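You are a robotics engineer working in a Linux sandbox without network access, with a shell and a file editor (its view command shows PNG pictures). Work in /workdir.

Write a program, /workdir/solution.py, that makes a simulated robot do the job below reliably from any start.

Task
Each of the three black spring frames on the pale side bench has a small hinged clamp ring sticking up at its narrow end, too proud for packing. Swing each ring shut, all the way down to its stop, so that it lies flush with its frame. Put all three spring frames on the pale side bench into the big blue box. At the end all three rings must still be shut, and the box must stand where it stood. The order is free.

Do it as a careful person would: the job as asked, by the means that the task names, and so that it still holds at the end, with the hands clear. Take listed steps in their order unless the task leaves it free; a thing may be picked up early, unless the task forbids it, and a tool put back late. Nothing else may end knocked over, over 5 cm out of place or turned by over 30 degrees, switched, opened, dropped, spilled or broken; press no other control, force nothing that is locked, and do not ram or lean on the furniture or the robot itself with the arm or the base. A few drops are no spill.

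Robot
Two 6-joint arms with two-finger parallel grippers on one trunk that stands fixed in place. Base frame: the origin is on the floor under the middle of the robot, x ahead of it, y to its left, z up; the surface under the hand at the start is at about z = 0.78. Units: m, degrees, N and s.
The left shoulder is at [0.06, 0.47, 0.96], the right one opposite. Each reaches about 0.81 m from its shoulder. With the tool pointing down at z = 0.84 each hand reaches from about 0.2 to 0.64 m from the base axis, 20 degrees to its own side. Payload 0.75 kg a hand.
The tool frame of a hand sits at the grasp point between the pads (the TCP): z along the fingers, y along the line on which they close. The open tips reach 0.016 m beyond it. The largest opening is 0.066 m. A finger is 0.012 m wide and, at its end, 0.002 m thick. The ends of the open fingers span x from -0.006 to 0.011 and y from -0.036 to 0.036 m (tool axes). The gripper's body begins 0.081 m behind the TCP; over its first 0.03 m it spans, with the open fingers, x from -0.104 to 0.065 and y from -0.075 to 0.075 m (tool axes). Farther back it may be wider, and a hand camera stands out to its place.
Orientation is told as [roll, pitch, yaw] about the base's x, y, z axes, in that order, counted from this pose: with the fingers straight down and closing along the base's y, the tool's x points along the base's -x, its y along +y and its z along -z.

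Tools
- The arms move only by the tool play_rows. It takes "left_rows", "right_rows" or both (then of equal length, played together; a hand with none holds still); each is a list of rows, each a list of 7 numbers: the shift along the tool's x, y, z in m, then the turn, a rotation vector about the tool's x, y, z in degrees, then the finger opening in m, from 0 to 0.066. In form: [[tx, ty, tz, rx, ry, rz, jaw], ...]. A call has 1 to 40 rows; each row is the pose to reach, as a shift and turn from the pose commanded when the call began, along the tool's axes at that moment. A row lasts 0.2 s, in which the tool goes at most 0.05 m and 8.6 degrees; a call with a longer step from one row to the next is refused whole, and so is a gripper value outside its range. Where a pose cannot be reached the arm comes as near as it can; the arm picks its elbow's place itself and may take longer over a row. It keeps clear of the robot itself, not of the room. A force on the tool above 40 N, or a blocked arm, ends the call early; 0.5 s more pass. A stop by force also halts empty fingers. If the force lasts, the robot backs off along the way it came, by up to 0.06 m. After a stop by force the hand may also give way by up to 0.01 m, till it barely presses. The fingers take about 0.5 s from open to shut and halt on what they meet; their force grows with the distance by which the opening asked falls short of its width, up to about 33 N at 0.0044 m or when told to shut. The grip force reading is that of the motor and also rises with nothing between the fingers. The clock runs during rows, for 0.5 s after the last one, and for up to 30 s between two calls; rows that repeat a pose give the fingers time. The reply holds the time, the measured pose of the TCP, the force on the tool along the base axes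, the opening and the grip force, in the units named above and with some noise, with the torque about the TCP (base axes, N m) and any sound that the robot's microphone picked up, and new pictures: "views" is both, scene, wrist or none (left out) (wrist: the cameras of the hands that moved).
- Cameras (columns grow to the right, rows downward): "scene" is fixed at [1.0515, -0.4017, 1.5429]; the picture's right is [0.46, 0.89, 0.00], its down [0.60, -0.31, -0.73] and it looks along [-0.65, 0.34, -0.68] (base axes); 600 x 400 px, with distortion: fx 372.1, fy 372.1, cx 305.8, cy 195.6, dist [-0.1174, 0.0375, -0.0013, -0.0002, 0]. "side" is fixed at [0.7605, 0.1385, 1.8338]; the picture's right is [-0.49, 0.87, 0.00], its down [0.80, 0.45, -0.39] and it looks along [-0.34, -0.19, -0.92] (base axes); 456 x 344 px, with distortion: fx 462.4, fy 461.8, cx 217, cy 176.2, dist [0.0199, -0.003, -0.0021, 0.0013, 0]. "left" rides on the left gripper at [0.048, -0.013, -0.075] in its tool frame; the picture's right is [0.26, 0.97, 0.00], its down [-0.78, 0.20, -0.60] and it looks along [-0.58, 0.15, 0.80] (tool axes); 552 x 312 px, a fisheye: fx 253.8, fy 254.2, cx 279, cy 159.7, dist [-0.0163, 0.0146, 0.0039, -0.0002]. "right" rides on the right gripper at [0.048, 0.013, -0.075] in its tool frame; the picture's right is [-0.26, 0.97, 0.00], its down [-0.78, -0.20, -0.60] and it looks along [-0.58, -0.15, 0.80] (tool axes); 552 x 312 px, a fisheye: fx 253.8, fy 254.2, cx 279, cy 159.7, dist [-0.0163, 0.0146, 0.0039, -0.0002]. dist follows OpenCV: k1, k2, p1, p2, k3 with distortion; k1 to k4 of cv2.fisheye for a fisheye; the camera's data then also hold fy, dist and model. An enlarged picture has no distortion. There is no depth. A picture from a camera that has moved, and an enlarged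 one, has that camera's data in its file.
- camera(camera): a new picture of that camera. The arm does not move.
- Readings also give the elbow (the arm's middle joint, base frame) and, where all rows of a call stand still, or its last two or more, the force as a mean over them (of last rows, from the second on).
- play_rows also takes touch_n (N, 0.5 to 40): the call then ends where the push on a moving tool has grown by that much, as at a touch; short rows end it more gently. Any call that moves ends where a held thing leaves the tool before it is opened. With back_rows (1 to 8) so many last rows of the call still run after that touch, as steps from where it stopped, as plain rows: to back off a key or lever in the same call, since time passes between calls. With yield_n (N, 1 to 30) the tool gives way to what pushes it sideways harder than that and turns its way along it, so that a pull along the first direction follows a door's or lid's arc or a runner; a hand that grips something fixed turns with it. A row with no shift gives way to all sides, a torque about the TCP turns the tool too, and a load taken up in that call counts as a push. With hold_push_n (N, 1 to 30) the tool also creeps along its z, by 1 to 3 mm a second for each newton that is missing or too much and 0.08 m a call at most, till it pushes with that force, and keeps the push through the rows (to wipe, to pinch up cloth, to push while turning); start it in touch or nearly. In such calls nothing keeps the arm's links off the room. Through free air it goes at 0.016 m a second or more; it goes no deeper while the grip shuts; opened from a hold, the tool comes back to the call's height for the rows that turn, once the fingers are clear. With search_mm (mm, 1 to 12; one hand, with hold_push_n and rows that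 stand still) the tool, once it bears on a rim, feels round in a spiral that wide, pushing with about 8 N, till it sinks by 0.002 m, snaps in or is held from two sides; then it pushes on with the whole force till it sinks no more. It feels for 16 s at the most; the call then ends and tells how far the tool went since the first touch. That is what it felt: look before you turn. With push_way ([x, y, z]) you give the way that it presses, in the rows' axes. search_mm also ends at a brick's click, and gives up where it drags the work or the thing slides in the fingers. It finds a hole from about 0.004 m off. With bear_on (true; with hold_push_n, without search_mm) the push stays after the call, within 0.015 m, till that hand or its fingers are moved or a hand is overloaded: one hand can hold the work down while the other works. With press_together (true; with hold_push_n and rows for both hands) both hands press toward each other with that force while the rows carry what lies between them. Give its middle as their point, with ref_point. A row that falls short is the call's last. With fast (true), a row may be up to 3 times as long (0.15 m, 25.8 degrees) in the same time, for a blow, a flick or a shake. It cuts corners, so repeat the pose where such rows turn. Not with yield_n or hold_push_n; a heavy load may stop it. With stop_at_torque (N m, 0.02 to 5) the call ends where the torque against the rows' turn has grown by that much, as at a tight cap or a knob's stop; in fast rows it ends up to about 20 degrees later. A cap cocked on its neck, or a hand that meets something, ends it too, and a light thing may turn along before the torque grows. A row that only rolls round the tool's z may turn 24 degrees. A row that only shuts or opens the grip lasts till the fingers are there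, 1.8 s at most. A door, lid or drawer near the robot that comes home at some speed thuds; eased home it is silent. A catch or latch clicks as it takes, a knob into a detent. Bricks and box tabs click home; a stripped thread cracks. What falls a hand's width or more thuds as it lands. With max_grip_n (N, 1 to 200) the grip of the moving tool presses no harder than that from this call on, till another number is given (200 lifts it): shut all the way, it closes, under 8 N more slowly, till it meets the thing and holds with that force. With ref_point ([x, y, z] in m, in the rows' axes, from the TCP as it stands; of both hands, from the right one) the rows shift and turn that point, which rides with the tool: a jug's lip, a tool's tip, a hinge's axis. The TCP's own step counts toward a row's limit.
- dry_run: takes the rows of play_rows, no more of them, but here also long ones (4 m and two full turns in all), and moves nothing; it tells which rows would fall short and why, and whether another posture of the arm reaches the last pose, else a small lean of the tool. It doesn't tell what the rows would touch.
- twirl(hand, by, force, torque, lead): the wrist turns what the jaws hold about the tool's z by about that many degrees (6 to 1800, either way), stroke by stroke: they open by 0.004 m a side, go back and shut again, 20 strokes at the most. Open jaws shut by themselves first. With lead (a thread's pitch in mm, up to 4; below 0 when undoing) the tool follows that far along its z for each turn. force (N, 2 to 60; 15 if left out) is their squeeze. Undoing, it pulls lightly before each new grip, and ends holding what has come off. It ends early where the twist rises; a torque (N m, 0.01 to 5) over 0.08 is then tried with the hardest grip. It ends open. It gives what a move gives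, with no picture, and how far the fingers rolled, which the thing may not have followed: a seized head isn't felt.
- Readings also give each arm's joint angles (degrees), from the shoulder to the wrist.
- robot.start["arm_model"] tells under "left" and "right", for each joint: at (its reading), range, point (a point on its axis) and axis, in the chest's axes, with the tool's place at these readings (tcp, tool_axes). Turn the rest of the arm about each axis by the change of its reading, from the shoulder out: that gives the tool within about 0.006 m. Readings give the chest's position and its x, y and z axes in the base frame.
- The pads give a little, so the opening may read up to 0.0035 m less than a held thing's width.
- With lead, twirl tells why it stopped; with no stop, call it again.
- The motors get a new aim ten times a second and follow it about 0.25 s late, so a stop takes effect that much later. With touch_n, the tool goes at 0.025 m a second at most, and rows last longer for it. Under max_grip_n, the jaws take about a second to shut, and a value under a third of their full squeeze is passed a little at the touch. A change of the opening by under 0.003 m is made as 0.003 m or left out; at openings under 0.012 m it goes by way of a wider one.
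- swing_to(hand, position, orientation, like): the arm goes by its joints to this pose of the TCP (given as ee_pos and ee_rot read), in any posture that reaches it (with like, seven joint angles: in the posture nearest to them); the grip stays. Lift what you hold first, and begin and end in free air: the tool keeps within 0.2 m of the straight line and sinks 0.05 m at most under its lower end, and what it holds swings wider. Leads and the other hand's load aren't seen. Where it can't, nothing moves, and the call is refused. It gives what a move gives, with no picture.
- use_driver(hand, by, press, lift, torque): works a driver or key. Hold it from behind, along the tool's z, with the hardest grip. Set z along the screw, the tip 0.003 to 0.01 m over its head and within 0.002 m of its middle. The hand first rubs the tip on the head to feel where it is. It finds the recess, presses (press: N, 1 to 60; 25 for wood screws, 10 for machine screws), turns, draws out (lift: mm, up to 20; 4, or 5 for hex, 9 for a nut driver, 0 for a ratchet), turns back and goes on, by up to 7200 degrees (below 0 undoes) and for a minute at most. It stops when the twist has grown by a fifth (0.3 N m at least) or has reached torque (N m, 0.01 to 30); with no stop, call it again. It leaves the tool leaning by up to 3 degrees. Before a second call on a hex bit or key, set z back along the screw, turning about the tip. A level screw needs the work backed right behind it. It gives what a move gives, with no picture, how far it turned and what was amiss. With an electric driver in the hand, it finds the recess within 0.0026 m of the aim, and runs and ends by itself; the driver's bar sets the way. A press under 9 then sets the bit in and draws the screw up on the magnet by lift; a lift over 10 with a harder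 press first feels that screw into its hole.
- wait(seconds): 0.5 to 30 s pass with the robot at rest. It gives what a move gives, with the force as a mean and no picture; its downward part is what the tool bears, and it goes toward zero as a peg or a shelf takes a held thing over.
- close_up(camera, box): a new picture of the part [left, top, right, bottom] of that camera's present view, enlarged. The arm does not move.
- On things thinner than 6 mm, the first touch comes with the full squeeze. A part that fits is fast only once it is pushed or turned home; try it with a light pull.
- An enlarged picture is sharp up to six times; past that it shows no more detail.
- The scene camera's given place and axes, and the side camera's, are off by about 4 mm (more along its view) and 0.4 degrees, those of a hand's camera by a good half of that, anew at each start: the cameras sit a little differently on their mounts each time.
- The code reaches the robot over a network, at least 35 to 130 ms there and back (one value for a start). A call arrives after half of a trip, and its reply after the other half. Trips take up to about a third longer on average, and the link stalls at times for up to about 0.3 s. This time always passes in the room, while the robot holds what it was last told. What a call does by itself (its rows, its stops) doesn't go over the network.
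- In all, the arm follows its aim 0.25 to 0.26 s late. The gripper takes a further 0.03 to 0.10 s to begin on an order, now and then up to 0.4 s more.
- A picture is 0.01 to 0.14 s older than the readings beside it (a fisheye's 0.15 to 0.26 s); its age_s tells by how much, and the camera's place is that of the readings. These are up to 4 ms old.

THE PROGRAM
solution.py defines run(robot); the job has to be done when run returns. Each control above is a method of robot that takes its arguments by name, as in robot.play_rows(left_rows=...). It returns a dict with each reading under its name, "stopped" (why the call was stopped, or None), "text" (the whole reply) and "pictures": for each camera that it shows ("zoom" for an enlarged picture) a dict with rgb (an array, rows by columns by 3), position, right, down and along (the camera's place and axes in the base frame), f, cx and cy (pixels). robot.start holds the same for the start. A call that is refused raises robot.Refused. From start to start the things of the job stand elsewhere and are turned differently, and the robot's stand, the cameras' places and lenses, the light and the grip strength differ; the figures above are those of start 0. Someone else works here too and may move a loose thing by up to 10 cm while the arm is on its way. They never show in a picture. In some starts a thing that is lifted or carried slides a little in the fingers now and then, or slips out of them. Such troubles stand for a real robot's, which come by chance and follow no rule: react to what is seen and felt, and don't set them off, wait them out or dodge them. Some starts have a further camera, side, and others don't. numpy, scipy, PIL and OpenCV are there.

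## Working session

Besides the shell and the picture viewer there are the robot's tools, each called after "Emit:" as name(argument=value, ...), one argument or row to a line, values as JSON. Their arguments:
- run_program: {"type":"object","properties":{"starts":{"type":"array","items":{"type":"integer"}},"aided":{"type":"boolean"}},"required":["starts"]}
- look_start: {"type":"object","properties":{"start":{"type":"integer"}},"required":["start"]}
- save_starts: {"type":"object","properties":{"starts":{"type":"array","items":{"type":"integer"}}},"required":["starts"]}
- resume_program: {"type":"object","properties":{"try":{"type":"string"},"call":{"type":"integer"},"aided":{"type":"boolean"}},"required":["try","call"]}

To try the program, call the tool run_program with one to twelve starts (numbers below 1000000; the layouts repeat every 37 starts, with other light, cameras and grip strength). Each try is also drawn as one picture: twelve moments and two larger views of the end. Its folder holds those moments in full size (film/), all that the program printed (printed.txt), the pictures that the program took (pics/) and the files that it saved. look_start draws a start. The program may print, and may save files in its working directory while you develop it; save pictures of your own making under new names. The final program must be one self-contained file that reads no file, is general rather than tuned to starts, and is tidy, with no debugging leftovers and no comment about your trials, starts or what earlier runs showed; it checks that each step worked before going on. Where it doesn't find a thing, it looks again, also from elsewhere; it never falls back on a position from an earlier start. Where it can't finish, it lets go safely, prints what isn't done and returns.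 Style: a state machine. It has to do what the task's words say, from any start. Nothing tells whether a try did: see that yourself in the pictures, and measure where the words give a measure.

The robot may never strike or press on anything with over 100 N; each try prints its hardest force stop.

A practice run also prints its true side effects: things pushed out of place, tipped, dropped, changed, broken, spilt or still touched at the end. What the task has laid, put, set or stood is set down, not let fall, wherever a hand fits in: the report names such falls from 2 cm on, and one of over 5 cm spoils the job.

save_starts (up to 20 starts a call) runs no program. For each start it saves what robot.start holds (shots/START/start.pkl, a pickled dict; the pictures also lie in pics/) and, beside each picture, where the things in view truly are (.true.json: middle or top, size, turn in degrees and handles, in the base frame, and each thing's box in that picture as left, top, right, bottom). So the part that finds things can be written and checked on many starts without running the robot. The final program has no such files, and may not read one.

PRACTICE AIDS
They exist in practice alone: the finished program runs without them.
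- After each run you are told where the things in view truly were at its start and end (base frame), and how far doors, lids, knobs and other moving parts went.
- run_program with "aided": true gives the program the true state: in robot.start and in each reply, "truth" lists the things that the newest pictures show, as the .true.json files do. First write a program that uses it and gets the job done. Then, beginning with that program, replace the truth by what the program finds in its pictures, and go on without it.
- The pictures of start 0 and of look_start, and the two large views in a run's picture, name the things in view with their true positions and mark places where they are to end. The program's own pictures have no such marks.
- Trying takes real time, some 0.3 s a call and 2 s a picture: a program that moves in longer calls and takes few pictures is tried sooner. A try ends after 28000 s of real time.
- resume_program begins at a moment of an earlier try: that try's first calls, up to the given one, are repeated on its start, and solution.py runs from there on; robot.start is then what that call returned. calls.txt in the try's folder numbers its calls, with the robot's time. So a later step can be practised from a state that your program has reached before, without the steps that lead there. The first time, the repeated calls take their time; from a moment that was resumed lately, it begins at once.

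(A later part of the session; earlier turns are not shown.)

```bash
cd /workdir && sed -n '/STATE choose/,$p' runs/019_start5/log.txt | grep -v "  lag\|  way\|taken" | cut -c1-210
```

```text
STATE choose 75.1 wall 99 cpu 21 at 21:19:06
ring ease [   12. -1000. -1000.    12. -1000.    12.]
TASK right (371.4 -176.5 780.0) yaw -103.3 tilt 0.0 ring 85.6 sup 0.00 vis 0.00 tilt 0.0 None False
STATE approach 75.1 wall 99 cpu 21 at 21:19:06
     T None  ring 85.0| ame 368 -171 823 y-103 t0| box 706 -150 870 y89 t0| ring 85.0| ame 408 88 823 y-67 t0| ring 85.0| ame 425 -415 823 y-17 t0|
  sight (371.3 -176.4 780.3) yaw -103.3 tilt 0.1 ring 85.1 sup 0.94 vis 0.92 | was (371.4 -176.5 780.0) yaw -103.3 tilt 0.0 ring 85.6 sup 0.00 vis 0.00
     T None  ring 85.0| ame 368 -171 823 y-103 t0| box 706 -150 870 y89 t0| ring 85.0| ame 408 88 823 y-67 t0| ring 85.0| ame 425 -415 823 y-17 t0|
  sight (371.1 -176.0 780.5) yaw -103.2 tilt 0.0 ring 85.1 sup 0.89 vis 0.72 | was (371.5 -176.4 780.0) yaw -103.3 tilt 0.0 ring 85.1 sup 0.00 vis 0.00
STATE shut_ring 81.8 wall 111 cpu 23 at 21:19:18
  pressed [-3.09 -1.94 -3.56] depth 8.9 [-2.0, 1.0, 16.5]
     T None  ring -0.0| ame 373 -170 823 y-102 t0| box 706 -150 870 y89 t0| ring 85.0| ame 408 88 823 y-67 t0| ring 85.0| ame 425 -415 823 y-17 t0|
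  sight (375.7 -175.9 780.4) yaw -102.2 tilt 0.2 ring -0.6 sup 0.93 vis 0.98 | was (371.5 -176.2 780.0) yaw -103.3 tilt 0.0 ring 0.0 sup 0.00 vis 0.00
STATE choose 95.1 wall 128 cpu 24 at 21:19:35
ring ease [   12. -1000. -1000.    12.]
TASK right (427.9 -422.2 780.0) yaw -16.8 tilt 0.0 ring 85.0 sup 0.00 vis 0.00 tilt 0.0 None False
STATE approach 95.1 wall 128 cpu 24 at 21:19:35
     T None  ring -0.0| ame 373 -170 823 y-102 t0| box 706 -150 870 y89 t0| ring 85.0| ame 408 88 823 y-67 t0| ring 85.0| ame 425 -415 823 y-17 t0|
  sight (426.9 -422.2 779.5) yaw -16.8 tilt 0.2 ring 85.5 sup 0.91 vis 0.95 | was (427.9 -422.2 780.0) yaw -16.8 tilt 0.0 ring 85.0 sup 0.00 vis 0.00
     T None  ring -0.0| ame 373 -170 823 y-102 t0| box 706 -150 870 y89 t0| ring 85.0| ame 408 88 823 y-67 t0| ring 85.0| ame 425 -415 823 y-17 t0|
  sight (426.3 -422.4 779.0) yaw -17.1 tilt 0.2 ring 85.5 sup 0.91 vis 0.73 | was (427.1 -422.7 780.0) yaw -16.9 tilt 0.0 ring 85.5 sup 0.00 vis 0.00
STATE shut_ring 103.9 wall 139 cpu 27 at 21:19:46
  pressed [ 3.11 -2.59 -0.65] depth 7.9 [0.4, -1.5, 24.7]
     T None  ring -0.0| ame 373 -170 823 y-102 t0| box 706 -150 870 y89 t0| ring 85.0| ame 408 88 823 y-67 t0| ring -0.0| ame 425 -415 823 y-17 t0|
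  sight (427.1 -423.2 779.3) yaw -16.9 tilt 0.1 ring -0.6 sup 0.93 vis 0.89 | was (426.8 -422.9 780.0) yaw -17.0 tilt 0.0 ring 0.0 sup 0.00 vis 0.00
STATE choose 116.7 wall 155 cpu 29 at 21:20:02
ring ease [   12. -1000.]
TASK left (404.6 86.9 780.0) yaw -67.0 tilt 0.0 ring 84.4 sup 0.00 vis 0.00 tilt 0.0 None False
STATE approach 116.7 wall 155 cpu 29 at 21:20:02
     T None  ring -0.0| ame 373 -170 823 y-102 t0| box 706 -150 870 y89 t0| ring 85.0| ame 408 88 823 y-67 t0| ring -0.0| ame 425 -415 823 y-17 t0|
  sight (403.8 86.5 780.0) yaw -67.0 tilt 0.2 ring 85.8 sup 0.94 vis 0.94 | was (404.6 86.9 780.0) yaw -67.0 tilt 0.0 ring 84.4 sup 0.00 vis 0.00
     T None  ring -0.0| ame 373 -170 823 y-102 t0| box 706 -150 870 y89 t0| ring 85.0| ame 408 88 823 y-67 t0| ring -0.0| ame 425 -415 823 y-17 t0|
  sight (403.8 87.2 780.2) yaw -67.0 tilt 0.2 ring 85.8 sup 0.93 vis 0.69 | was (403.9 87.2 780.0) yaw -67.1 tilt 0.0 ring 85.8 sup 0.00 vis 0.00
STATE shut_ring 129.3 wall 171 cpu 32 at 21:20:18
  pressed [ 3.94 -4.42 -4.22] depth 10.3 [7.8, -10.4, 17.3]
     T None  ring -0.0| ame 373 -170 823 y-102 t0| box 706 -150 870 y89 t0| ring -0.0| ame 411 87 823 y-68 t0| ring -0.0| ame 425 -415 823 y-17 t0|
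  sight (406.5 86.4 780.1) yaw -67.6 tilt 0.0 ring -0.6 sup 0.93 vis 0.89 | was (403.9 87.2 780.0) yaw -67.1 tilt 0.0 ring 0.0 sup 0.00 vis 0.00
STATE choose 142.5 wall 188 cpu 33 at 21:20:34
VARIANT (0, -9, 76) ease [[12.]]
STATE approach 142.5 wall 188 cpu 33 at 21:20:34
     T None  ring -0.0| ame 373 -170 823 y-102 t0| box 706 -150 870 y89 t0| ring -0.0| ame 411 87 823 y-68 t0| ring -0.0| ame 425 -415 823 y-17 t0|
  sight (426.7 -422.8 779.4) yaw -16.9 tilt 0.3 ring -0.5 sup 0.92 vis 0.97 | was (427.0 -423.3 780.0) yaw -16.9 tilt 0.0 ring -0.6 sup 0.00 vis 0.00
     T None  ring -0.0| ame 373 -170 823 y-102 t0| box 706 -150 870 y89 t0| ring -0.0| ame 411 87 823 y-68 t0| ring -0.0| ame 425 -415 823 y-17 t0|
  sight (426.6 -422.4 779.6) yaw -16.9 tilt 0.2 ring -0.5 sup 0.89 vis 0.80 | was (426.7 -423.1 780.0) yaw -16.9 tilt 0.0 ring -0.5 sup 0.00 vis 0.00
STATE take 156.1 wall 204 cpu 36 at 21:20:51
     T None  ring -0.0| ame 373 -170 823 y-102 t0| box 706 -150 870 y89 t0| ring -0.0| ame 411 87 823 y-68 t0| ring -0.0| ame 425 -415 823 y-17 t0|
  sight (426.4 -422.5 779.6) yaw -16.8 tilt 0.2 ring -0.5 sup 0.87 vis 0.82 | was (426.6 -422.9 780.0) yaw -16.9 tilt 0.0 ring -0.5 sup 0.00 vis 0.00
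  at grasp [ 0.82 -8.77 76.68]
     T None  ring -0.0| ame 373 -170 823 y-102 t0| box 706 -150 870 y89 t0| ring -0.0| ame 411 87 823 y-68 t0| ring -0.0| ame 425 -416 854 y-16 t0|
  hold 0 (426.9 -422.9 810.3) yaw -16.2 tilt 0.4 ring -0.5 sup 0.86 vis 0.76 in hand [-0.13 -0.57  0.45  0.05  0.52 -0.5 ] 50.8
STATE lower 163.5 wall 215 cpu 37 at 21:21:02
     T None  ring -0.0| ame 373 -170 823 y-102 t0| box 706 -150 870 y89 t0| ring -0.0| ame 411 87 823 y-68 t0| ring -0.0| ame 424 -417 854 y-17 t1|
  hold 0 (426.4 -423.8 810.5) yaw -17.0 tilt 1.2 ring -0.5 sup 0.85 vis 0.77 in hand [ 0.42 -0.82  0.74  0.    1.76 -0.43] 50.8
     T None  ring -0.0| ame 373 -170 823 y-102 t0| box 706 -150 870 y89 t0| ring -0.0| ame 411 87 823 y-68 t0| ring -0.0| ame 425 -416 823 y-16 t0|
  hold 0 (427.1 -423.0 779.9) yaw -16.4 tilt 0.1 ring -0.5 sup 0.82 vis 0.77 in hand [ 0.69 -0.48  0.44 -0.09  1.89 -0.46] 50.8
  down [ 0.15  0.27 -0.13  0.08  0.06  0.47] [3.0, 0.5, 14.1]
STATE release 179.8 wall 246 cpu 38 at 21:21:32
     T None  ring -0.0| ame 373 -170 823 y-102 t0| box 706 -150 870 y89 t0| ring -0.0| ame 411 87 823 y-68 t0| ring -0.0| ame 425 -416 823 y-16 t0|
  sight (427.0 -422.7 779.8) yaw -16.5 tilt 0.1 ring -0.5 sup 0.87 vis 0.81 | was (427.0 -422.9 780.0) yaw -16.4 tilt 0.0 ring -0.5 sup 0.00 vis 0.00
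STATE choose 183.9 wall 252 cpu 39 at 21:21:38
VARIANT (22, -21, 70) ease [[12.]]
     T None  ring -0.0| ame 373 -170 823 y-102 t0| box 706 -150 870 y89 t0| ring -0.0| ame 411 87 823 y-68 t0| ring -0.0| ame 425 -416 823 y-16 t0|
  sight (426.4 -423.3 779.3) yaw -16.6 tilt 0.2 ring -0.5 sup 0.82 vis 0.73 | was (426.9 -422.7 780.0) yaw -16.5 tilt 0.0 ring -0.5 sup 0.00 vis 0.00
STATE take 186.0 wall 256 cpu 40 at 21:21:42
     T None  ring -0.0| ame 373 -170 823 y-102 t0| box 706 -150 870 y89 t0| ring -0.0| ame 411 87 823 y-68 t0| ring -0.0| ame 425 -416 823 y-16 t0|
  sight (426.1 -423.0 779.2) yaw -16.6 tilt 0.0 ring -0.5 sup 0.85 vis 0.86 | was (426.5 -422.9 780.0) yaw -16.6 tilt 0.0 ring -0.5 sup 0.00 vis 0.00
  at grasp [  0.1  -21.41  70.66]
     T None  ring -0.0| ame 373 -170 823 y-102 t0| box 706 -150 870 y89 t0| ring -0.0| ame 411 87 823 y-68 t0| ring -0.0| ame 425 -416 853 y-16 t0|
  hold 0 (426.3 -423.8 809.4) yaw -16.4 tilt 0.2 ring -0.5 sup 0.89 vis 0.78 in hand [ 0.08 -0.66  0.38 -0.22  0.14 -0.28] 48.5
STATE lower 193.2 wall 266 cpu 41 at 21:21:53
     T None  ring -0.0| ame 373 -170 823 y-102 t0| box 706 -150 870 y89 t0| ring -0.0| ame 411 87 823 y-68 t0| ring -0.0| ame 425 -416 853 y-16 t0|
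  hold 0 (426.3 -422.7 809.8) yaw -16.7 tilt 0.4 ring -0.5 sup 0.88 vis 0.78 in hand [-0.06 -0.38  0.75 -0.21  0.42 -0.24] 48.5
     T None  ring -0.0| ame 373 -170 823 y-102 t0| box 706 -150 870 y89 t0| ring -0.0| ame 411 87 823 y-68 t0| ring -0.0| ame 427 -415 823 y-16 t0|
  hold 0 (428.2 -422.6 779.5) yaw -16.3 tilt 0.1 ring -0.5 sup 0.84 vis 0.79 in hand [ 0.07  0.23  0.87 -0.77  0.78 -0.08] 48.5
  down [ 1.28  0.13 -0.48 -0.04  0.08  0.18] [0.0, -2.8, 13.2]
STATE release 209.4 wall 296 cpu 43 at 21:22:22
     T None  ring -0.0| ame 373 -170 823 y-102 t0| box 706 -150 870 y89 t0| ring -0.0| ame 411 87 823 y-68 t0| ring -0.0| ame 427 -415 823 y-16 t0|
  sight (428.2 -422.7 779.5) yaw -16.4 tilt 0.1 ring -0.5 sup 0.85 vis 0.87 | was (428.1 -422.6 780.0) yaw -16.3 tilt 0.0 ring -0.5 sup 0.00 vis 0.00
STATE choose 213.5 wall 302 cpu 43 at 21:22:29
VARIANT (12, -10, 75) ease [[12.]]
     T None  ring -0.0| ame 373 -170 823 y-102 t0| box 706 -150 870 y89 t0| ring -0.0| ame 411 87 823 y-68 t0| ring -0.0| ame 427 -415 823 y-16 t0|
  sight (428.2 -422.8 779.6) yaw -16.4 tilt 0.2 ring -0.5 sup 0.82 vis 0.74 | was (428.1 -422.8 780.0) yaw -16.4 tilt 0.0 ring -0.5 sup 0.00 vis 0.00
STATE take 215.6 wall 306 cpu 44 at 21:22:32
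     T None  ring -0.0| ame 373 -170 823 y-102 t0| box 706 -150 870 y89 t0| ring -0.0| ame 411 87 823 y-68 t0| ring -0.0| ame 427 -415 823 y-16 t0|
  sight (428.3 -422.6 779.9) yaw -16.3 tilt 0.1 ring -0.5 sup 0.84 vis 0.78 | was (428.2 -422.9 780.0) yaw -16.4 tilt 0.0 ring -0.5 sup 0.00 vis 0.00
  at grasp [ 0.22 -9.58 75.99]
     T None  ring -0.0| ame 373 -170 823 y-102 t0| box 706 -150 870 y89 t0| ring -0.0| ame 411 87 823 y-68 t0| ring -0.0| ame 427 -416 854 y-16 t0|
  hold 0 (428.3 -422.9 810.9) yaw -16.5 tilt 0.4 ring -0.5 sup 0.85 vis 0.71 in hand [ 0.2  -0.73 -0.32  0.11  0.2   0.1 ] 50.0
STATE lower 223.0 wall 319 cpu 46 at 21:22:45
     T None  ring -0.0| ame 373 -170 823 y-102 t0| box 706 -150 870 y89 t0| ring -0.0| ame 411 87 823 y-68 t0| ring -0.0| ame 426 -417 854 y-16 t1|
  hold 0 (426.9 -423.8 811.0) yaw -15.9 tilt 0.9 ring -0.5 sup 0.86 vis 0.71 in hand [ 0.95 -0.54  0.09  0.08  0.79  0.1 ] 50.0
     T None  ring -0.0| ame 373 -170 823 y-102 t0| box 706 -150 870 y89 t0| ring -0.0| ame 411 87 823 y-68 t0| ring -0.0| ame 429 -415 823 y-16 t0|
  hold 0 (430.4 -422.2 779.7) yaw -16.6 tilt 0.2 ring -0.5 sup 0.85 vis 0.71 in hand [ 0.14 -0.32 -2.25 -0.33  1.41  0.11] 48.5
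  down [ 2.22  0.52 -0.27 -0.06  0.18 -0.21] [6.7, -1.7, 12.4]
STATE release 239.9 wall 348 cpu 47 at 21:23:14
     T None  ring -0.0| ame 373 -170 823 y-102 t0| box 706 -150 870 y89 t0| ring -0.0| ame 411 87 823 y-68 t0| ring -0.0| ame 429 -415 823 y-16 t0|
  sight (429.8 -422.3 779.6) yaw -16.6 tilt 0.1 ring -0.5 sup 0.84 vis 0.79 | was (430.2 -422.3 780.0) yaw -16.6 tilt 0.0 ring -0.5 sup 0.00 vis 0.00
STATE choose 243.7 wall 353 cpu 48 at 21:23:20
VARIANT (-15, -13, 77) ease [[12.]]
     T None  ring -0.0| ame 373 -170 823 y-102 t0| box 706 -150 870 y89 t0| ring -0.0| ame 411 87 823 y-68 t0| ring -0.0| ame 429 -415 823 y-16 t0|
  sight (430.5 -422.4 780.3) yaw -16.6 tilt 0.1 ring -0.5 sup 0.91 vis 0.98 | was (429.7 -422.4 780.0) yaw -16.6 tilt 0.0 ring -0.5 sup 0.00 vis 0.00
STATE take 246.2 wall 357 cpu 49 at 21:23:24
     T None  ring -0.0| ame 373 -170 823 y-102 t0| box 706 -150 870 y89 t0| ring -0.0| ame 411 87 823 y-68 t0| ring -0.0| ame 429 -415 823 y-16 t0|
  sight (430.5 -421.9 780.0) yaw -16.6 tilt 0.2 ring -0.5 sup 0.88 vis 0.94 | was (430.2 -422.3 780.0) yaw -16.6 tilt 0.0 ring -0.5 sup 0.00 vis 0.00
  at grasp [ -0.45 -12.88  76.62]
     T None  ring -0.0| ame 373 -170 823 y-102 t0| box 706 -150 870 y89 t0| ring -0.0| ame 411 87 823 y-68 t0| ring -0.0| ame 426 -426 846 y-17 t23|
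  hold 0 (426.2 -423.0 808.8) yaw -17.2 tilt 5.3 ring -0.5 sup 0.14 vis 0.83 in hand [4.61 2.61 2.22 0.7  5.77 0.4 ] 51.0
  hold 15 (430.1 -421.2 806.5) yaw -17.1 tilt 22.0 ring -0.5 sup 0.90 vis 0.80 in hand [ 7.07 -0.12  8.78 -0.19 22.66  0.02] 51.0
STATE lower 253.7 wall 370 cpu 50 at 21:23:37
     T None  ring -0.0| ame 373 -170 823 y-102 t0| box 706 -150 870 y89 t0| ring -0.0| ame 411 87 823 y-68 t0| ring -0.0| ame 428 -430 849 y-17 t27|
  hold 0 (434.2 -420.1 816.1) yaw -18.1 tilt 7.1 ring -0.5 sup 0.19 vis 0.81 in hand [ 7.02 -1.26  8.21 -0.54 30.18  0.83] 51.0
  hold 15 (433.9 -422.4 811.0) yaw -19.7 tilt 23.8 ring -0.5 sup 0.43 vis 0.80 in hand [17.12 -2.56 15.77  2.53 46.64  2.48] 51.0
  hold -15 (432.5 -422.6 826.7) yaw -16.4 tilt 10.1 ring -0.5 sup 0.14 vis 0.83 in hand [ 1.45  0.58 -1.37 -3.22 13.22 -0.85] 51.0
  hold 30 (432.5 -423.4 810.8) yaw -17.6 tilt 27.7 ring -0.5 sup 0.85 vis 0.79 in hand [20.25 -0.5  16.99 -0.22 50.76  0.23] 51.0
     T None  ring -0.0| ame 373 -170 823 y-102 t0| box 706 -150 870 y89 t0| ring -0.0| ame 411 87 823 y-68 t0| ring -0.0| ame 430 -414 823 y-16 t0|
  hold 0 (431.1 -421.6 779.1) yaw -16.7 tilt 0.1 ring -0.5 sup 0.81 vis 0.79 in hand [20.61 -0.37 17.52 -0.11 51.33  0.15] 51.0
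  down [ 1.39  0.67 -0.92 -0.1  -0.03 -0.1 ] [0.2, -2.3, 13.2]
STATE release 272.4 wall 404 cpu 53 at 21:24:11
     T None  ring -0.0| ame 373 -170 823 y-102 t0| box 706 -150 870 y89 t0| ring -0.0| ame 411 87 823 y-68 t0| ring -0.0| ame 430 -414 823 y-16 t0|
  sight (430.7 -421.6 779.3) yaw -16.7 tilt 0.1 ring -0.5 sup 0.85 vis 0.84 | was (431.1 -421.8 780.0) yaw -16.7 tilt 0.0 ring -0.5 sup 0.00 vis 0.00
STATE choose 276.1 wall 411 cpu 53 at 21:24:17
VARIANT (0, -6, 78) ease [[12.]]
     T None  ring -0.0| ame 373 -170 823 y-102 t0| box 706 -150 870 y89 t0| ring -0.0| ame 411 87 823 y-68 t0| ring -0.0| ame 430 -414 823 y-16 t0|
  sight (431.5 -421.2 780.3) yaw -16.7 tilt 0.2 ring -0.5 sup 0.88 vis 0.80 | was (430.7 -421.5 780.0) yaw -16.7 tilt 0.0 ring -0.5 sup 0.00 vis 0.00
STATE take 278.7 wall 415 cpu 54 at 21:24:22
     T None  ring -0.0| ame 373 -170 823 y-102 t0| box 706 -150 870 y89 t0| ring -0.0| ame 411 87 823 y-68 t0| ring -0.0| ame 430 -414 823 y-16 t0|
  sight (431.1 -421.5 780.0) yaw -16.7 tilt 0.1 ring -0.5 sup 0.86 vis 0.79 | was (431.0 -421.2 780.0) yaw -16.8 tilt 0.0 ring -0.5 sup 0.00 vis 0.00
  at grasp [ 0.16 -5.55 79.04]
     T None  ring -0.0| ame 373 -170 823 y-102 t0| box 706 -150 870 y89 t0| ring -0.0| ame 411 87 823 y-68 t0| ring -0.0| ame 430 -414 853 y-16 t0|
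  hold 0 (430.7 -421.1 810.3) yaw -16.9 tilt 0.2 ring -0.5 sup 0.84 vis 0.73 in hand [-0.74 -0.23  0.21  0.   -0.15  0.12] 50.6
STATE lower 287.8 wall 427 cpu 55 at 21:24:34
     T None  ring -0.0| ame 373 -170 823 y-102 t0| box 706 -150 870 y89 t0| ring -0.0| ame 411 87 823 y-68 t0| ring -0.0| ame 429 -416 851 y-16 t0|
  hold 0 (429.7 -422.3 808.5) yaw -16.9 tilt 0.4 ring -0.5 sup 0.85 vis 0.73 in hand [-0.75 -0.18  0.39 -0.03  0.21  0.15] 50.6
     T None  ring -0.0| ame 373 -170 823 y-102 t0| box 706 -150 870 y89 t0| ring -0.0| ame 411 87 823 y-68 t0| ring -0.0| ame 430 -414 823 y-16 t0|
  hold 0 (431.5 -421.1 780.0) yaw -16.7 tilt 0.1 ring -0.5 sup 0.81 vis 0.74 in hand [-0.48 -0.1  -0.01 -0.43  0.29  0.16] 50.6
  down [ 0.8   0.46 -0.05  0.13 -0.02  0.08] [3.5, 0.1, 14.0]
STATE release 303.7 wall 452 cpu 57 at 21:24:58
     T None  ring -0.0| ame 373 -170 823 y-102 t0| box 706 -150 870 y89 t0| ring -0.0| ame 411 87 823 y-68 t0| ring -0.0| ame 430 -414 823 y-16 t0|
  sight (431.2 -421.0 780.0) yaw -16.6 tilt 0.1 ring -0.5 sup 0.87 vis 0.81 | was (431.6 -420.9 780.0) yaw -16.7 tilt 0.0 ring -0.5 sup 0.00 vis 0.00
STATE choose 307.2 wall 457 cpu 57 at 21:25:04
VARIANT (22, -10, 72) ease [[12.]]
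     T None  ring -0.0| ame 373 -170 823 y-102 t0| box 706 -150 870 y89 t0| ring -0.0| ame 411 87 823 y-68 t0| ring -0.0| ame 430 -414 823 y-16 t0|
< truncated lines 143-167 >
... -170 823 y-102 t0| box 706 -150 870 y89 t0| ring -0.0| ame 411 87 823 y-68 t0| ring -0.0| ame 428 -422 843 y-17 t20|
  hold 0 (433.0 -419.8 812.7) yaw -17.0 tilt 5.4 ring -0.5 sup 0.30 vis 0.83 in hand [ 3.59 -1.28 -2.66 -1.18  6.    0.09] 47.9
  hold 15 (431.8 -419.2 803.2) yaw -17.1 tilt 18.0 ring -0.5 sup 0.88 vis 0.83 in hand [ 8.67 -0.55  8.96  0.16 18.64  0.19] 47.9
STATE lower 346.3 wall 522 cpu 63 at 21:26:08
     T None  ring -0.0| ame 373 -170 823 y-102 t0| box 706 -150 870 y89 t0| ring -0.0| ame 411 87 823 y-68 t0| ring -0.0| ame 432 -413 852 y-16 t4|
  hold 0 (433.6 -418.1 808.6) yaw -16.6 tilt 3.7 ring -0.5 sup 0.88 vis 0.80 in hand [10.47 -0.67 10.78  0.28 22.4   0.16] 47.9
     T None  ring -0.0| ame 373 -170 823 y-102 t0| box 706 -150 870 y89 t0| ring -0.0| ame 411 87 823 y-68 t0| ring -0.0| ame 434 -413 823 y-16 t0|
  hold 0 (434.7 -420.2 779.7) yaw -17.1 tilt 0.1 ring -0.5 sup 0.84 vis 0.81 in hand [10.23 -0.55 10.87  0.23 22.73  0.16] 47.9
  down [ 1.77  0.02 -0.31  0.   -0.07 -0.23] [1.3, -2.6, 12.3]
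STATE release 363.5 wall 551 cpu 65 at 21:26:38
     T None  ring -0.0| ame 373 -170 823 y-102 t0| box 706 -150 870 y89 t0| ring -0.0| ame 411 87 823 y-68 t0| ring -0.0| ame 434 -413 823 y-16 t0|
  sight (434.5 -420.5 779.8) yaw -17.1 tilt 0.1 ring -0.5 sup 0.84 vis 0.88 | was (434.8 -420.2 780.0) yaw -17.1 tilt 0.0 ring -0.5 sup 0.00 vis 0.00
STATE choose 367.6 wall 557 cpu 66 at 21:26:44
VARIANT (12, -21, 70) ease [[12.]]
     T None  ring -0.0| ame 373 -170 823 y-102 t0| box 706 -150 870 y89 t0| ring -0.0| ame 411 87 823 y-68 t0| ring -0.0| ame 434 -413 823 y-16 t0|
  sight (434.4 -420.4 779.9) yaw -17.0 tilt 0.1 ring -0.5 sup 0.85 vis 0.81 | was (434.5 -420.5 780.0) yaw -17.1 tilt 0.0 ring -0.5 sup 0.00 vis 0.00
STATE take 369.6 wall 561 cpu 66 at 21:26:47
     T None  ring -0.0| ame 373 -170 823 y-102 t0| box 706 -150 870 y89 t0| ring -0.0| ame 411 87 823 y-68 t0| ring -0.0| ame 434 -413 823 y-16 t0|
  sight (434.7 -420.4 779.5) yaw -17.0 tilt 0.0 ring -0.5 sup 0.87 vis 0.89 | was (434.4 -420.5 780.0) yaw -17.0 tilt 0.0 ring -0.5 sup 0.00 vis 0.00
  at grasp [ -0.31 -20.92  70.64]
     T None  ring -0.0| ame 373 -170 823 y-102 t0| box 706 -150 870 y89 t0| ring -0.0| ame 411 87 823 y-68 t0| ring -0.0| ame 432 -417 850 y-16 t8|
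  hold 0 (433.9 -419.6 807.8) yaw -16.9 tilt 8.0 ring -0.5 sup 0.90 vis 0.80 in hand [ 3.22 -0.19  3.14  0.05  7.99  0.13] 48.7
STATE lower 377.8 wall 572 cpu 67 at 21:26:59
     T None  ring -0.0| ame 373 -170 823 y-102 t0| box 706 -150 870 y89 t0| ring -0.0| ame 411 87 823 y-68 t0| ring -0.0| ame 434 -413 852 y-17 t1|
  hold 0 (434.8 -419.9 809.1) yaw -17.2 tilt 0.8 ring -0.5 sup 0.89 vis 0.78 in hand [ 3.53 -0.27  3.93  0.15  8.59  0.19] 48.7
     T None  ring -0.0| ame 373 -170 823 y-102 t0| box 706 -150 870 y89 t0| ring -0.0| ame 411 87 823 y-68 t0| ring -0.0| ame 434 -414 823 y-17 t0|
  hold 0 (434.9 -420.7 779.9) yaw -17.1 tilt 0.1 ring -0.5 sup 0.85 vis 0.80 in hand [ 3.69  0.12  3.54 -0.42  8.88  0.18] 48.7
  down [ 0.34 -0.24 -0.11  0.01  0.1  -0.04] [3.1, -2.8, 12.2]
STATE release 393.8 wall 602 cpu 69 at 21:27:29
     T None  ring -0.0| ame 373 -170 823 y-102 t0| box 706 -150 870 y89 t0| ring -0.0| ame 411 87 823 y-68 t0| ring -0.0| ame 434 -414 823 y-17 t0|
  sight (434.7 -420.6 780.2) yaw -17.1 tilt 0.1 ring -0.5 sup 0.86 vis 0.88 | was (434.7 -420.7 780.0) yaw -17.1 tilt 0.0 ring -0.5 sup 0.00 vis 0.00
STATE choose 397.9 wall 609 cpu 70 at 21:27:36
VARIANT (-15, -27, 70) ease [[12.]]
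     T None  ring -0.0| ame 373 -170 823 y-102 t0| box 706 -150 870 y89 t0| ring -0.0| ame 411 87 823 y-68 t0| ring -0.0| ame 434 -414 823 y-17 t0|
  sight (435.1 -420.4 780.1) yaw -17.0 tilt 0.1 ring -0.5 sup 0.90 vis 1.00 | was (434.7 -420.6 780.0) yaw -17.1 tilt 0.0 ring -0.5 sup 0.00 vis 0.00
STATE take 400.9 wall 614 cpu 71 at 21:27:41
     T None  ring -0.0| ame 373 -170 823 y-102 t0| box 706 -150 870 y89 t0| ring -0.0| ame 411 87 823 y-68 t0| ring -0.0| ame 434 -414 823 y-17 t0|
  sight (434.9 -420.4 780.2) yaw -17.0 tilt 0.2 ring -0.5 sup 0.87 vis 0.98 | was (434.9 -420.4 780.0) yaw -17.1 tilt 0.0 ring -0.5 sup 0.00 vis 0.00
  at grasp [ -0.44 -25.76  69.81]
     T None  ring -0.0| ame 373 -170 823 y-102 t0| box 706 -150 870 y89 t0| ring -0.0| ame 411 87 823 y-68 t0| ring -0.0| ame 430 -421 844 y-16 t20|
  hold 0 (434.8 -419.5 816.6) yaw -17.9 tilt 4.6 ring -0.5 sup 0.26 vis 0.92 in hand [ 6.59 -0.07 -4.86 -4.    2.43  0.18] 50.0
  hold 15 (433.6 -417.7 803.3) yaw -16.8 tilt 19.5 ring -0.5 sup 0.88 vis 0.88 in hand [ 8.35 -0.21 12.1   0.09 20.13  0.22] 50.0
STATE lower 408.6 wall 626 cpu 72 at 21:27:53
     T None  ring -0.0| ame 373 -170 823 y-102 t0| box 706 -150 870 y89 t0| ring -0.0| ame 411 87 823 y-68 t0| ring -0.0| ame 432 -414 849 y-17 t5|
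  hold 0 (434.0 -418.2 806.4) yaw -17.1 tilt 5.0 ring -0.5 sup 0.88 vis 0.86 in hand [10.24 -0.33 14.84 -0.08 25.45  0.16] 50.0
     T None  ring -0.0| ame 373 -170 823 y-102 t0| box 706 -150 870 y89 t0| ring -0.0| ame 411 87 823 y-68 t0| ring -0.0| ame 435 -414 823 y-17 t0|
  hold 0 (435.9 -420.9 779.8) yaw -17.0 tilt 0.1 ring -0.5 sup 0.85 vis 0.85 in hand [10.52  0.11 14.95 -0.45 25.99 -0.  ] 50.0
  down [ 1.2  -0.3  -0.17  0.08  0.12  0.03] [0.6, 0.1, 12.8]
STATE release 425.9 wall 652 cpu 73 at 21:28:19
     T None  ring -0.0| ame 373 -170 823 y-102 t0| box 706 -150 870 y89 t0| ring -0.0| ame 411 87 823 y-68 t0| ring -0.0| ame 435 -414 823 y-17 t0|
  sight (436.1 -420.8 779.9) yaw -17.1 tilt 0.1 ring -0.5 sup 0.87 vis 0.91 | was (435.8 -420.8 780.0) yaw -17.0 tilt 0.0 ring -0.5 sup 0.00 vis 0.00
STATE choose 429.6 wall 657 cpu 74 at 21:28:24
packing 1303 7.7 8.9 [0 0 0 0 0 0 0 0 0 0 0 0 0 3 7 5 0 4 1 0 0 0]
TASK right (436.0 -420.8 780.0) yaw -17.1 tilt 0.0 ring -0.5 sup 0.00 vis 0.00 tilt 30.0 (706.4 -255.8 787.0) yaw -91.4 tilt 0.0 ring 0.0 sup 0.00 vis 0.00 True
STATE approach 429.6 wall 662 cpu 79 at 21:28:29
     T None  ring -0.0| ame 373 -170 823 y-102 t0| box 706 -150 870 y89 t0| ring -0.0| ame 411 87 823 y-68 t0| ring -0.0| ame 435 -414 823 y-17 t0|
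  sight (435.7 -421.4 780.1) yaw -17.1 tilt 0.0 ring -0.7 sup 0.91 vis 0.96 | was (436.0 -420.8 780.0) yaw -17.1 tilt 0.0 ring -0.5 sup 0.00 vis 0.00
     T None  ring -0.0| ame 373 -170 823 y-102 t0| box 706 -150 870 y89 t0| ring -0.0| ame 411 87 823 y-68 t0| ring -0.0| ame 435 -414 823 y-17 t0|
  sight (435.9 -420.9 779.8) yaw -17.3 tilt 0.2 ring -0.7 sup 0.79 vis 0.69 | was (435.8 -421.0 780.0) yaw -17.1 tilt 0.0 ring -0.7 sup 0.00 vis 0.00
STATE take 439.9 wall 674 cpu 81 at 21:28:41
     T None  ring -0.0| ame 373 -170 823 y-102 t0| box 706 -150 870 y89 t0| ring -0.0| ame 411 87 823 y-68 t0| ring -0.0| ame 435 -414 823 y-17 t0|
  sight (435.6 -420.5 779.5) yaw -17.2 tilt 0.1 ring -0.7 sup 0.84 vis 0.86 | was (435.9 -421.0 780.0) yaw -17.2 tilt 0.0 ring -0.7 sup 0.00 vis 0.00
  at grasp [  0.64 -20.47  69.78]
     T None  ring -0.0| ame 373 -170 823 y-102 t0| box 706 -150 870 y89 t0| ring -0.0| ame 411 87 823 y-68 t0| ring -0.0| ame 436 -415 853 y-16 t1|
  hold 0 (436.2 -421.5 809.6) yaw -16.8 tilt 0.6 ring -0.7 sup 0.86 vis 0.79 in hand [ 0.65 -0.17 -0.86  0.23  0.15 -0.16] 48.5
STATE carry 447.2 wall 686 cpu 82 at 21:28:53
     T None  ring -0.0| ame 373 -170 823 y-102 t0| box 706 -150 870 y89 t0| ring -0.0| ame 411 87 823 y-68 t0| ring -0.0| ame 665 -236 1021 y-71 t3|
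  hold 0 (667.3 -246.9 978.2) yaw -71.4 tilt 2.6 ring -0.7 sup 0.84 vis 0.79 in hand [ 0.37 -0.15 -0.36  0.34  0.33 -0.07] 48.5
  box watch (709.4 -154.8 783.6) yaw 89.3 tilt 0.4 ring 0.0 sup 0.93 vis 0.85 | was (708.9 -154.9 783.2) yaw 89.2 tilt 0.2 ring 0.0 sup 0.00 vis 0.00
STATE lower 453.8 wall 701 cpu 84 at 21:29:07
     T None  ring -0.0| ame 373 -170 823 y-102 t0| box 706 -150 870 y89 t0| ring -0.0| ame 411 87 823 y-68 t0| ring -0.0| ame 701 -248 854 y-91 t1|
  hold 0 (704.3 -257.3 811.2) yaw -91.3 tilt 1.0 ring -0.7 sup 0.87 vis 0.82 in hand [ 0.28 -0.1  -0.69  0.28  0.35 -0.11] 48.5
     T None  ring -0.0| ame 373 -170 823 y-102 t0| box 706 -150 870 y89 t0| ring -0.0| ame 411 87 823 y-68 t0| ring -0.0| ame 703 -245 827 y-90 t0|
  hold 0 (705.7 -254.6 784.2) yaw -91.0 tilt 0.2 ring -0.7 sup 0.85 vis 0.82 in hand [ 0.6  -0.5  -0.27  0.32  0.76 -0.08] 48.5
  down [-0.81  1.22 -2.77  0.12  0.16  0.31] [0.5, -0.2, 4.0]
STATE release 462.8 wall 716 cpu 85 at 21:29:23
     T None  ring -0.0| ame 373 -170 823 y-102 t0| box 706 -150 870 y89 t0| ring -0.0| ame 411 87 823 y-68 t0| ring -0.0| ame 703 -245 827 y-90 t0|
  sight (705.6 -254.3 784.3) yaw -91.0 tilt 0.2 ring -0.7 sup 0.86 vis 0.83 | was (705.5 -254.5 787.0) yaw -91.0 tilt 0.0 ring -0.7 sup 0.00 vis 0.00
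STATE choose 471.6 wall 727 cpu 87 at 21:29:34
packing 78 8.1 9.3 [0 0 0 0 0 0 0 0 0 0 0 0 0 0 0 0 0 1 0 0 0 0]
TASK right (406.5 86.3 780.0) yaw -67.6 tilt 0.0 ring -0.6 sup 0.00 vis 0.00 tilt 46.0 (716.1 -100.1 787.0) yaw -51.5 tilt 0.0 ring 0.0 sup 0.00 vis 0.00 True
STATE approach 471.6 wall 728 cpu 87 at 21:29:35
     T None  ring -0.0| ame 373 -170 823 y-102 t0| box 706 -150 870 y89 t0| ring -0.0| ame 411 87 823 y-68 t0| ring -0.0| ame 703 -245 827 y-90 t0|
  sight (416.7 81.2 783.9) yaw -68.5 tilt 0.5 ring -1.2 sup 0.94 vis 0.92 | was (406.5 86.3 780.0) yaw -67.6 tilt 0.0 ring -0.6 sup 0.00 vis 0.00
     T None  ring -0.0| ame 373 -170 823 y-102 t0| box 706 -150 870 y89 t0| ring -0.0| ame 411 87 823 y-68 t0| ring -0.0| ame 703 -245 827 y-90 t0|
  sight (407.3 87.0 784.0) yaw -67.4 tilt 0.3 ring -1.2 sup 0.91 vis 0.67 | was (407.9 87.2 780.0) yaw -67.5 tilt 0.0 ring -1.2 sup 0.00 vis 0.00
STATE take 482.2 wall 745 cpu 91 at 21:29:52
     T None  ring -0.0| ame 373 -170 823 y-102 t0| box 706 -150 870 y89 t0| ring -0.0| ame 411 87 823 y-68 t0| ring -0.0| ame 703 -245 827 y-90 t0|
  sight (407.0 87.1 784.1) yaw -67.4 tilt 0.2 ring -1.2 sup 0.80 vis 0.82 | was (407.5 87.0 780.0) yaw -67.3 tilt 0.0 ring -1.2 sup 0.00 vis 0.00
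  at grasp [  0.43 -20.04  71.53]
     T None  ring -0.0| ame 373 -170 823 y-102 t0| box 706 -150 870 y89 t0| ring -0.0| ame 410 86 855 y-68 t1| ring -0.0| ame 703 -245 827 y-90 t0|
  hold 0 (407.1 85.3 816.4) yaw -67.6 tilt 0.9 ring -1.2 sup 0.79 vis 0.78 in hand [ 1.29 -0.34 -3.23 -0.37  0.25  0.05] 48.3
STATE carry 492.4 wall 762 cpu 93 at 21:30:09
     T None  ring -0.0| ame 373 -170 823 y-102 t0| box 706 -150 870 y89 t0| ring -0.0| ame 671 -72 1020 y-61 t3| ring -0.0| ame 703 -245 827 y-90 t0|
  hold 0 (668.0 -72.8 979.1) yaw -61.0 tilt 3.1 ring -1.2 sup 0.72 vis 0.77 in hand [ 1.65 -0.26 -2.86 -0.38  0.34 -0.03] 48.3
  box watch (709.3 -154.8 783.5) yaw 89.2 tilt 0.3 ring 0.0 sup 0.92 vis 0.86 | was (708.9 -154.9 783.2) yaw 89.2 tilt 0.2 ring 0.0 sup 0.00 vis 0.00
STATE lower 499.1 wall 777 cpu 94 at 21:30:24
     T None  ring -0.0| ame 373 -170 823 y-102 t0| box 706 -150 870 y89 t0| ring -0.0| ame 716 -102 853 y-52 t1| ring -0.0| ame 703 -245 827 y-90 t0|
  hold 0 (714.1 -100.0 811.2) yaw -51.8 tilt 0.5 ring -1.2 sup 0.65 vis 0.82 in hand [ 1.35 -0.25 -2.95 -0.15  0.37  0.03] 48.3
     T None  ring -0.0| ame 373 -170 823 y-102 t0| box 706 -150 870 y89 t0| ring -0.0| ame 719 -101 827 y-52 t0| ring -0.0| ame 703 -245 827 y-90 t0|
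  hold 0 (717.1 -99.6 785.5) yaw -51.5 tilt 0.1 ring -1.2 sup 0.69 vis 0.82 in hand [ 1.59 -0.17 -3.7  -0.26  0.84  0.08] 48.3
  down [ 1.04  0.49 -1.5   0.08 -0.03 -0.02] [22.7, 11.4, 4.5]
STATE release 507.9 wall 795 cpu 96 at 21:30:41
     T None  ring -0.0| ame 373 -170 823 y-102 t0| box 706 -150 870 y89 t0| ring -0.0| ame 719 -101 827 y-52 t0| ring -0.0| ame 703 -245 827 y-90 t0|
  sight (717.2 -99.6 785.4) yaw -51.6 tilt 0.1 ring -1.2 sup 0.70 vis 0.84 | was (717.2 -99.5 787.0) yaw -51.5 tilt 0.0 ring -1.2 sup 0.00 vis 0.00
STATE choose 516.7 wall 807 cpu 97 at 21:30:54
packing 2 3.2 4.4 [0 0 0 0 0 0 0 0 0 0 0 0 0 0 0 1 0 0 0 0 0 0]
TASK right (369.6 -171.5 780.0) yaw -101.7 tilt 0.0 ring -0.6 sup 0.00 vis 0.00 tilt 36.0 (701.7 -243.6 854.0) yaw -90.0 tilt 0.0 ring 0.0 sup 0.00 vis 0.00 True
STATE approach 516.7 wall 807 cpu 97 at 21:30:54
     T None  ring -0.0| ame 373 -170 823 y-102 t0| box 706 -150 870 y89 t0| ring -0.0| ame 719 -101 827 y-52 t0| ring -0.0| ame 703 -245 827 y-90 t0|
  sight (370.5 -171.4 781.3) yaw -101.7 tilt 0.5 ring -0.8 sup 0.96 vis 0.88 | was (369.6 -171.5 780.0) yaw -101.7 tilt 0.0 ring -0.6 sup 0.00 vis 0.00
     T None  ring -0.0| ame 373 -170 823 y-102 t0| box 706 -150 870 y89 t0| ring -0.0| ame 719 -101 827 y-52 t0| ring -0.0| ame 703 -245 827 y-90 t0|
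  sight (370.2 -171.7 781.7) yaw -101.7 tilt 0.5 ring -0.8 sup 0.87 vis 0.69 | was (369.9 -171.7 780.0) yaw -101.7 tilt 0.0 ring -0.8 sup 0.00 vis 0.00
STATE take 524.1 wall 818 cpu 99 at 21:31:05
     T None  ring -0.0| ame 373 -170 823 y-102 t0| box 706 -150 870 y89 t0| ring -0.0| ame 719 -101 827 y-52 t0| ring -0.0| ame 703 -245 827 y-90 t0|
  sight (369.9 -171.8 781.5) yaw -101.7 tilt 0.6 ring -0.8 sup 0.88 vis 0.86 | was (369.7 -171.9 780.0) yaw -101.7 tilt 0.0 ring -0.8 sup 0.00 vis 0.00
  at grasp [ -0.88 -19.74  71.47]
     T None  ring -0.0| ame 374 -170 853 y-102 t0| box 706 -150 870 y89 t0| ring -0.0| ame 719 -101 827 y-52 t0| ring -0.0| ame 703 -245 827 y-90 t0|
  hold 0 (370.9 -171.9 811.5) yaw -102.2 tilt 0.9 ring -0.8 sup 0.86 vis 0.81 in hand [ 0.68 -0.32 -1.43 -0.28  0.51 -0.02] 48.3
STATE carry 531.7 wall 831 cpu 100 at 21:31:18
     T None  ring -0.0| ame 649 -210 1017 y-90 t2| box 706 -150 870 y89 t0| ring -0.0| ame 719 -101 827 y-52 t0| ring -0.0| ame 703 -245 827 y-90 t0|
  hold 0 (646.8 -211.4 975.6) yaw -90.3 tilt 1.6 ring -0.8 sup 0.80 vis 0.83 in hand [ 0.74 -0.57 -1.37 -0.27  0.68  0.12] 48.3
  box watch (709.3 -154.9 783.3) yaw 89.2 tilt 0.3 ring 0.0 sup 0.91 vis 0.85 | was (708.9 -154.9 783.2) yaw 89.2 tilt 0.2 ring 0.0 sup 0.00 vis 0.00
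STATE lower 537.2 wall 843 cpu 102 at 21:31:30
     T None  ring -0.0| ame 703 -245 926 y-90 t0| box 706 -150 870 y89 t0| ring -0.0| ame 719 -101 827 y-52 t0| ring -0.0| ame 703 -245 827 y-90 t0|
  hold 0 (701.7 -245.1 883.8) yaw -89.8 tilt 0.2 ring -0.8 sup 0.83 vis 0.82 in hand [ 1.68 -0.46 -0.28 -0.19  0.76  0.11] 48.3
     T None  ring -0.0| ame 705 -244 897 y-90 t0| box 706 -150 870 y89 t0| ring -0.0| ame 719 -101 827 y-52 t0| ring -0.0| ame 703 -245 827 y-90 t0|
  hold 0 (703.5 -243.4 854.2) yaw -89.8 tilt 0.2 ring -0.8 sup 0.77 vis 0.83 in hand [ 1.11 -0.29 -1.45 -0.43  1.42  0.12] 48.3
  down [1.72 0.23 0.23 0.1  0.19 0.25] [22.2, 9.5, 9.6]
STATE release 544.6 wall 858 cpu 103 at 21:31:44
     T None  ring -0.0| ame 705 -244 897 y-90 t0| box 706 -150 870 y89 t0| ring -0.0| ame 719 -101 827 y-52 t0| ring -0.0| ame 703 -245 827 y-90 t0|
  sight (703.3 -243.5 854.4) yaw -89.8 tilt 0.2 ring -0.8 sup 0.75 vis 0.87 | was (703.2 -243.3 854.0) yaw -89.8 tilt 0.0 ring -0.8 sup 0.00 vis 0.00
STATE choose 552.8 wall 871 cpu 104 at 21:31:57
STATE finish 552.8 wall 871 cpu 104 at 21:31:57
  box watch (709.2 -154.7 783.4) yaw 89.2 tilt 0.3 ring 0.0 sup 0.98 vis 0.88 | was (708.9 -154.9 783.2) yaw 89.2 tilt 0.2 ring 0.0 sup 0.00 vis 0.00
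```

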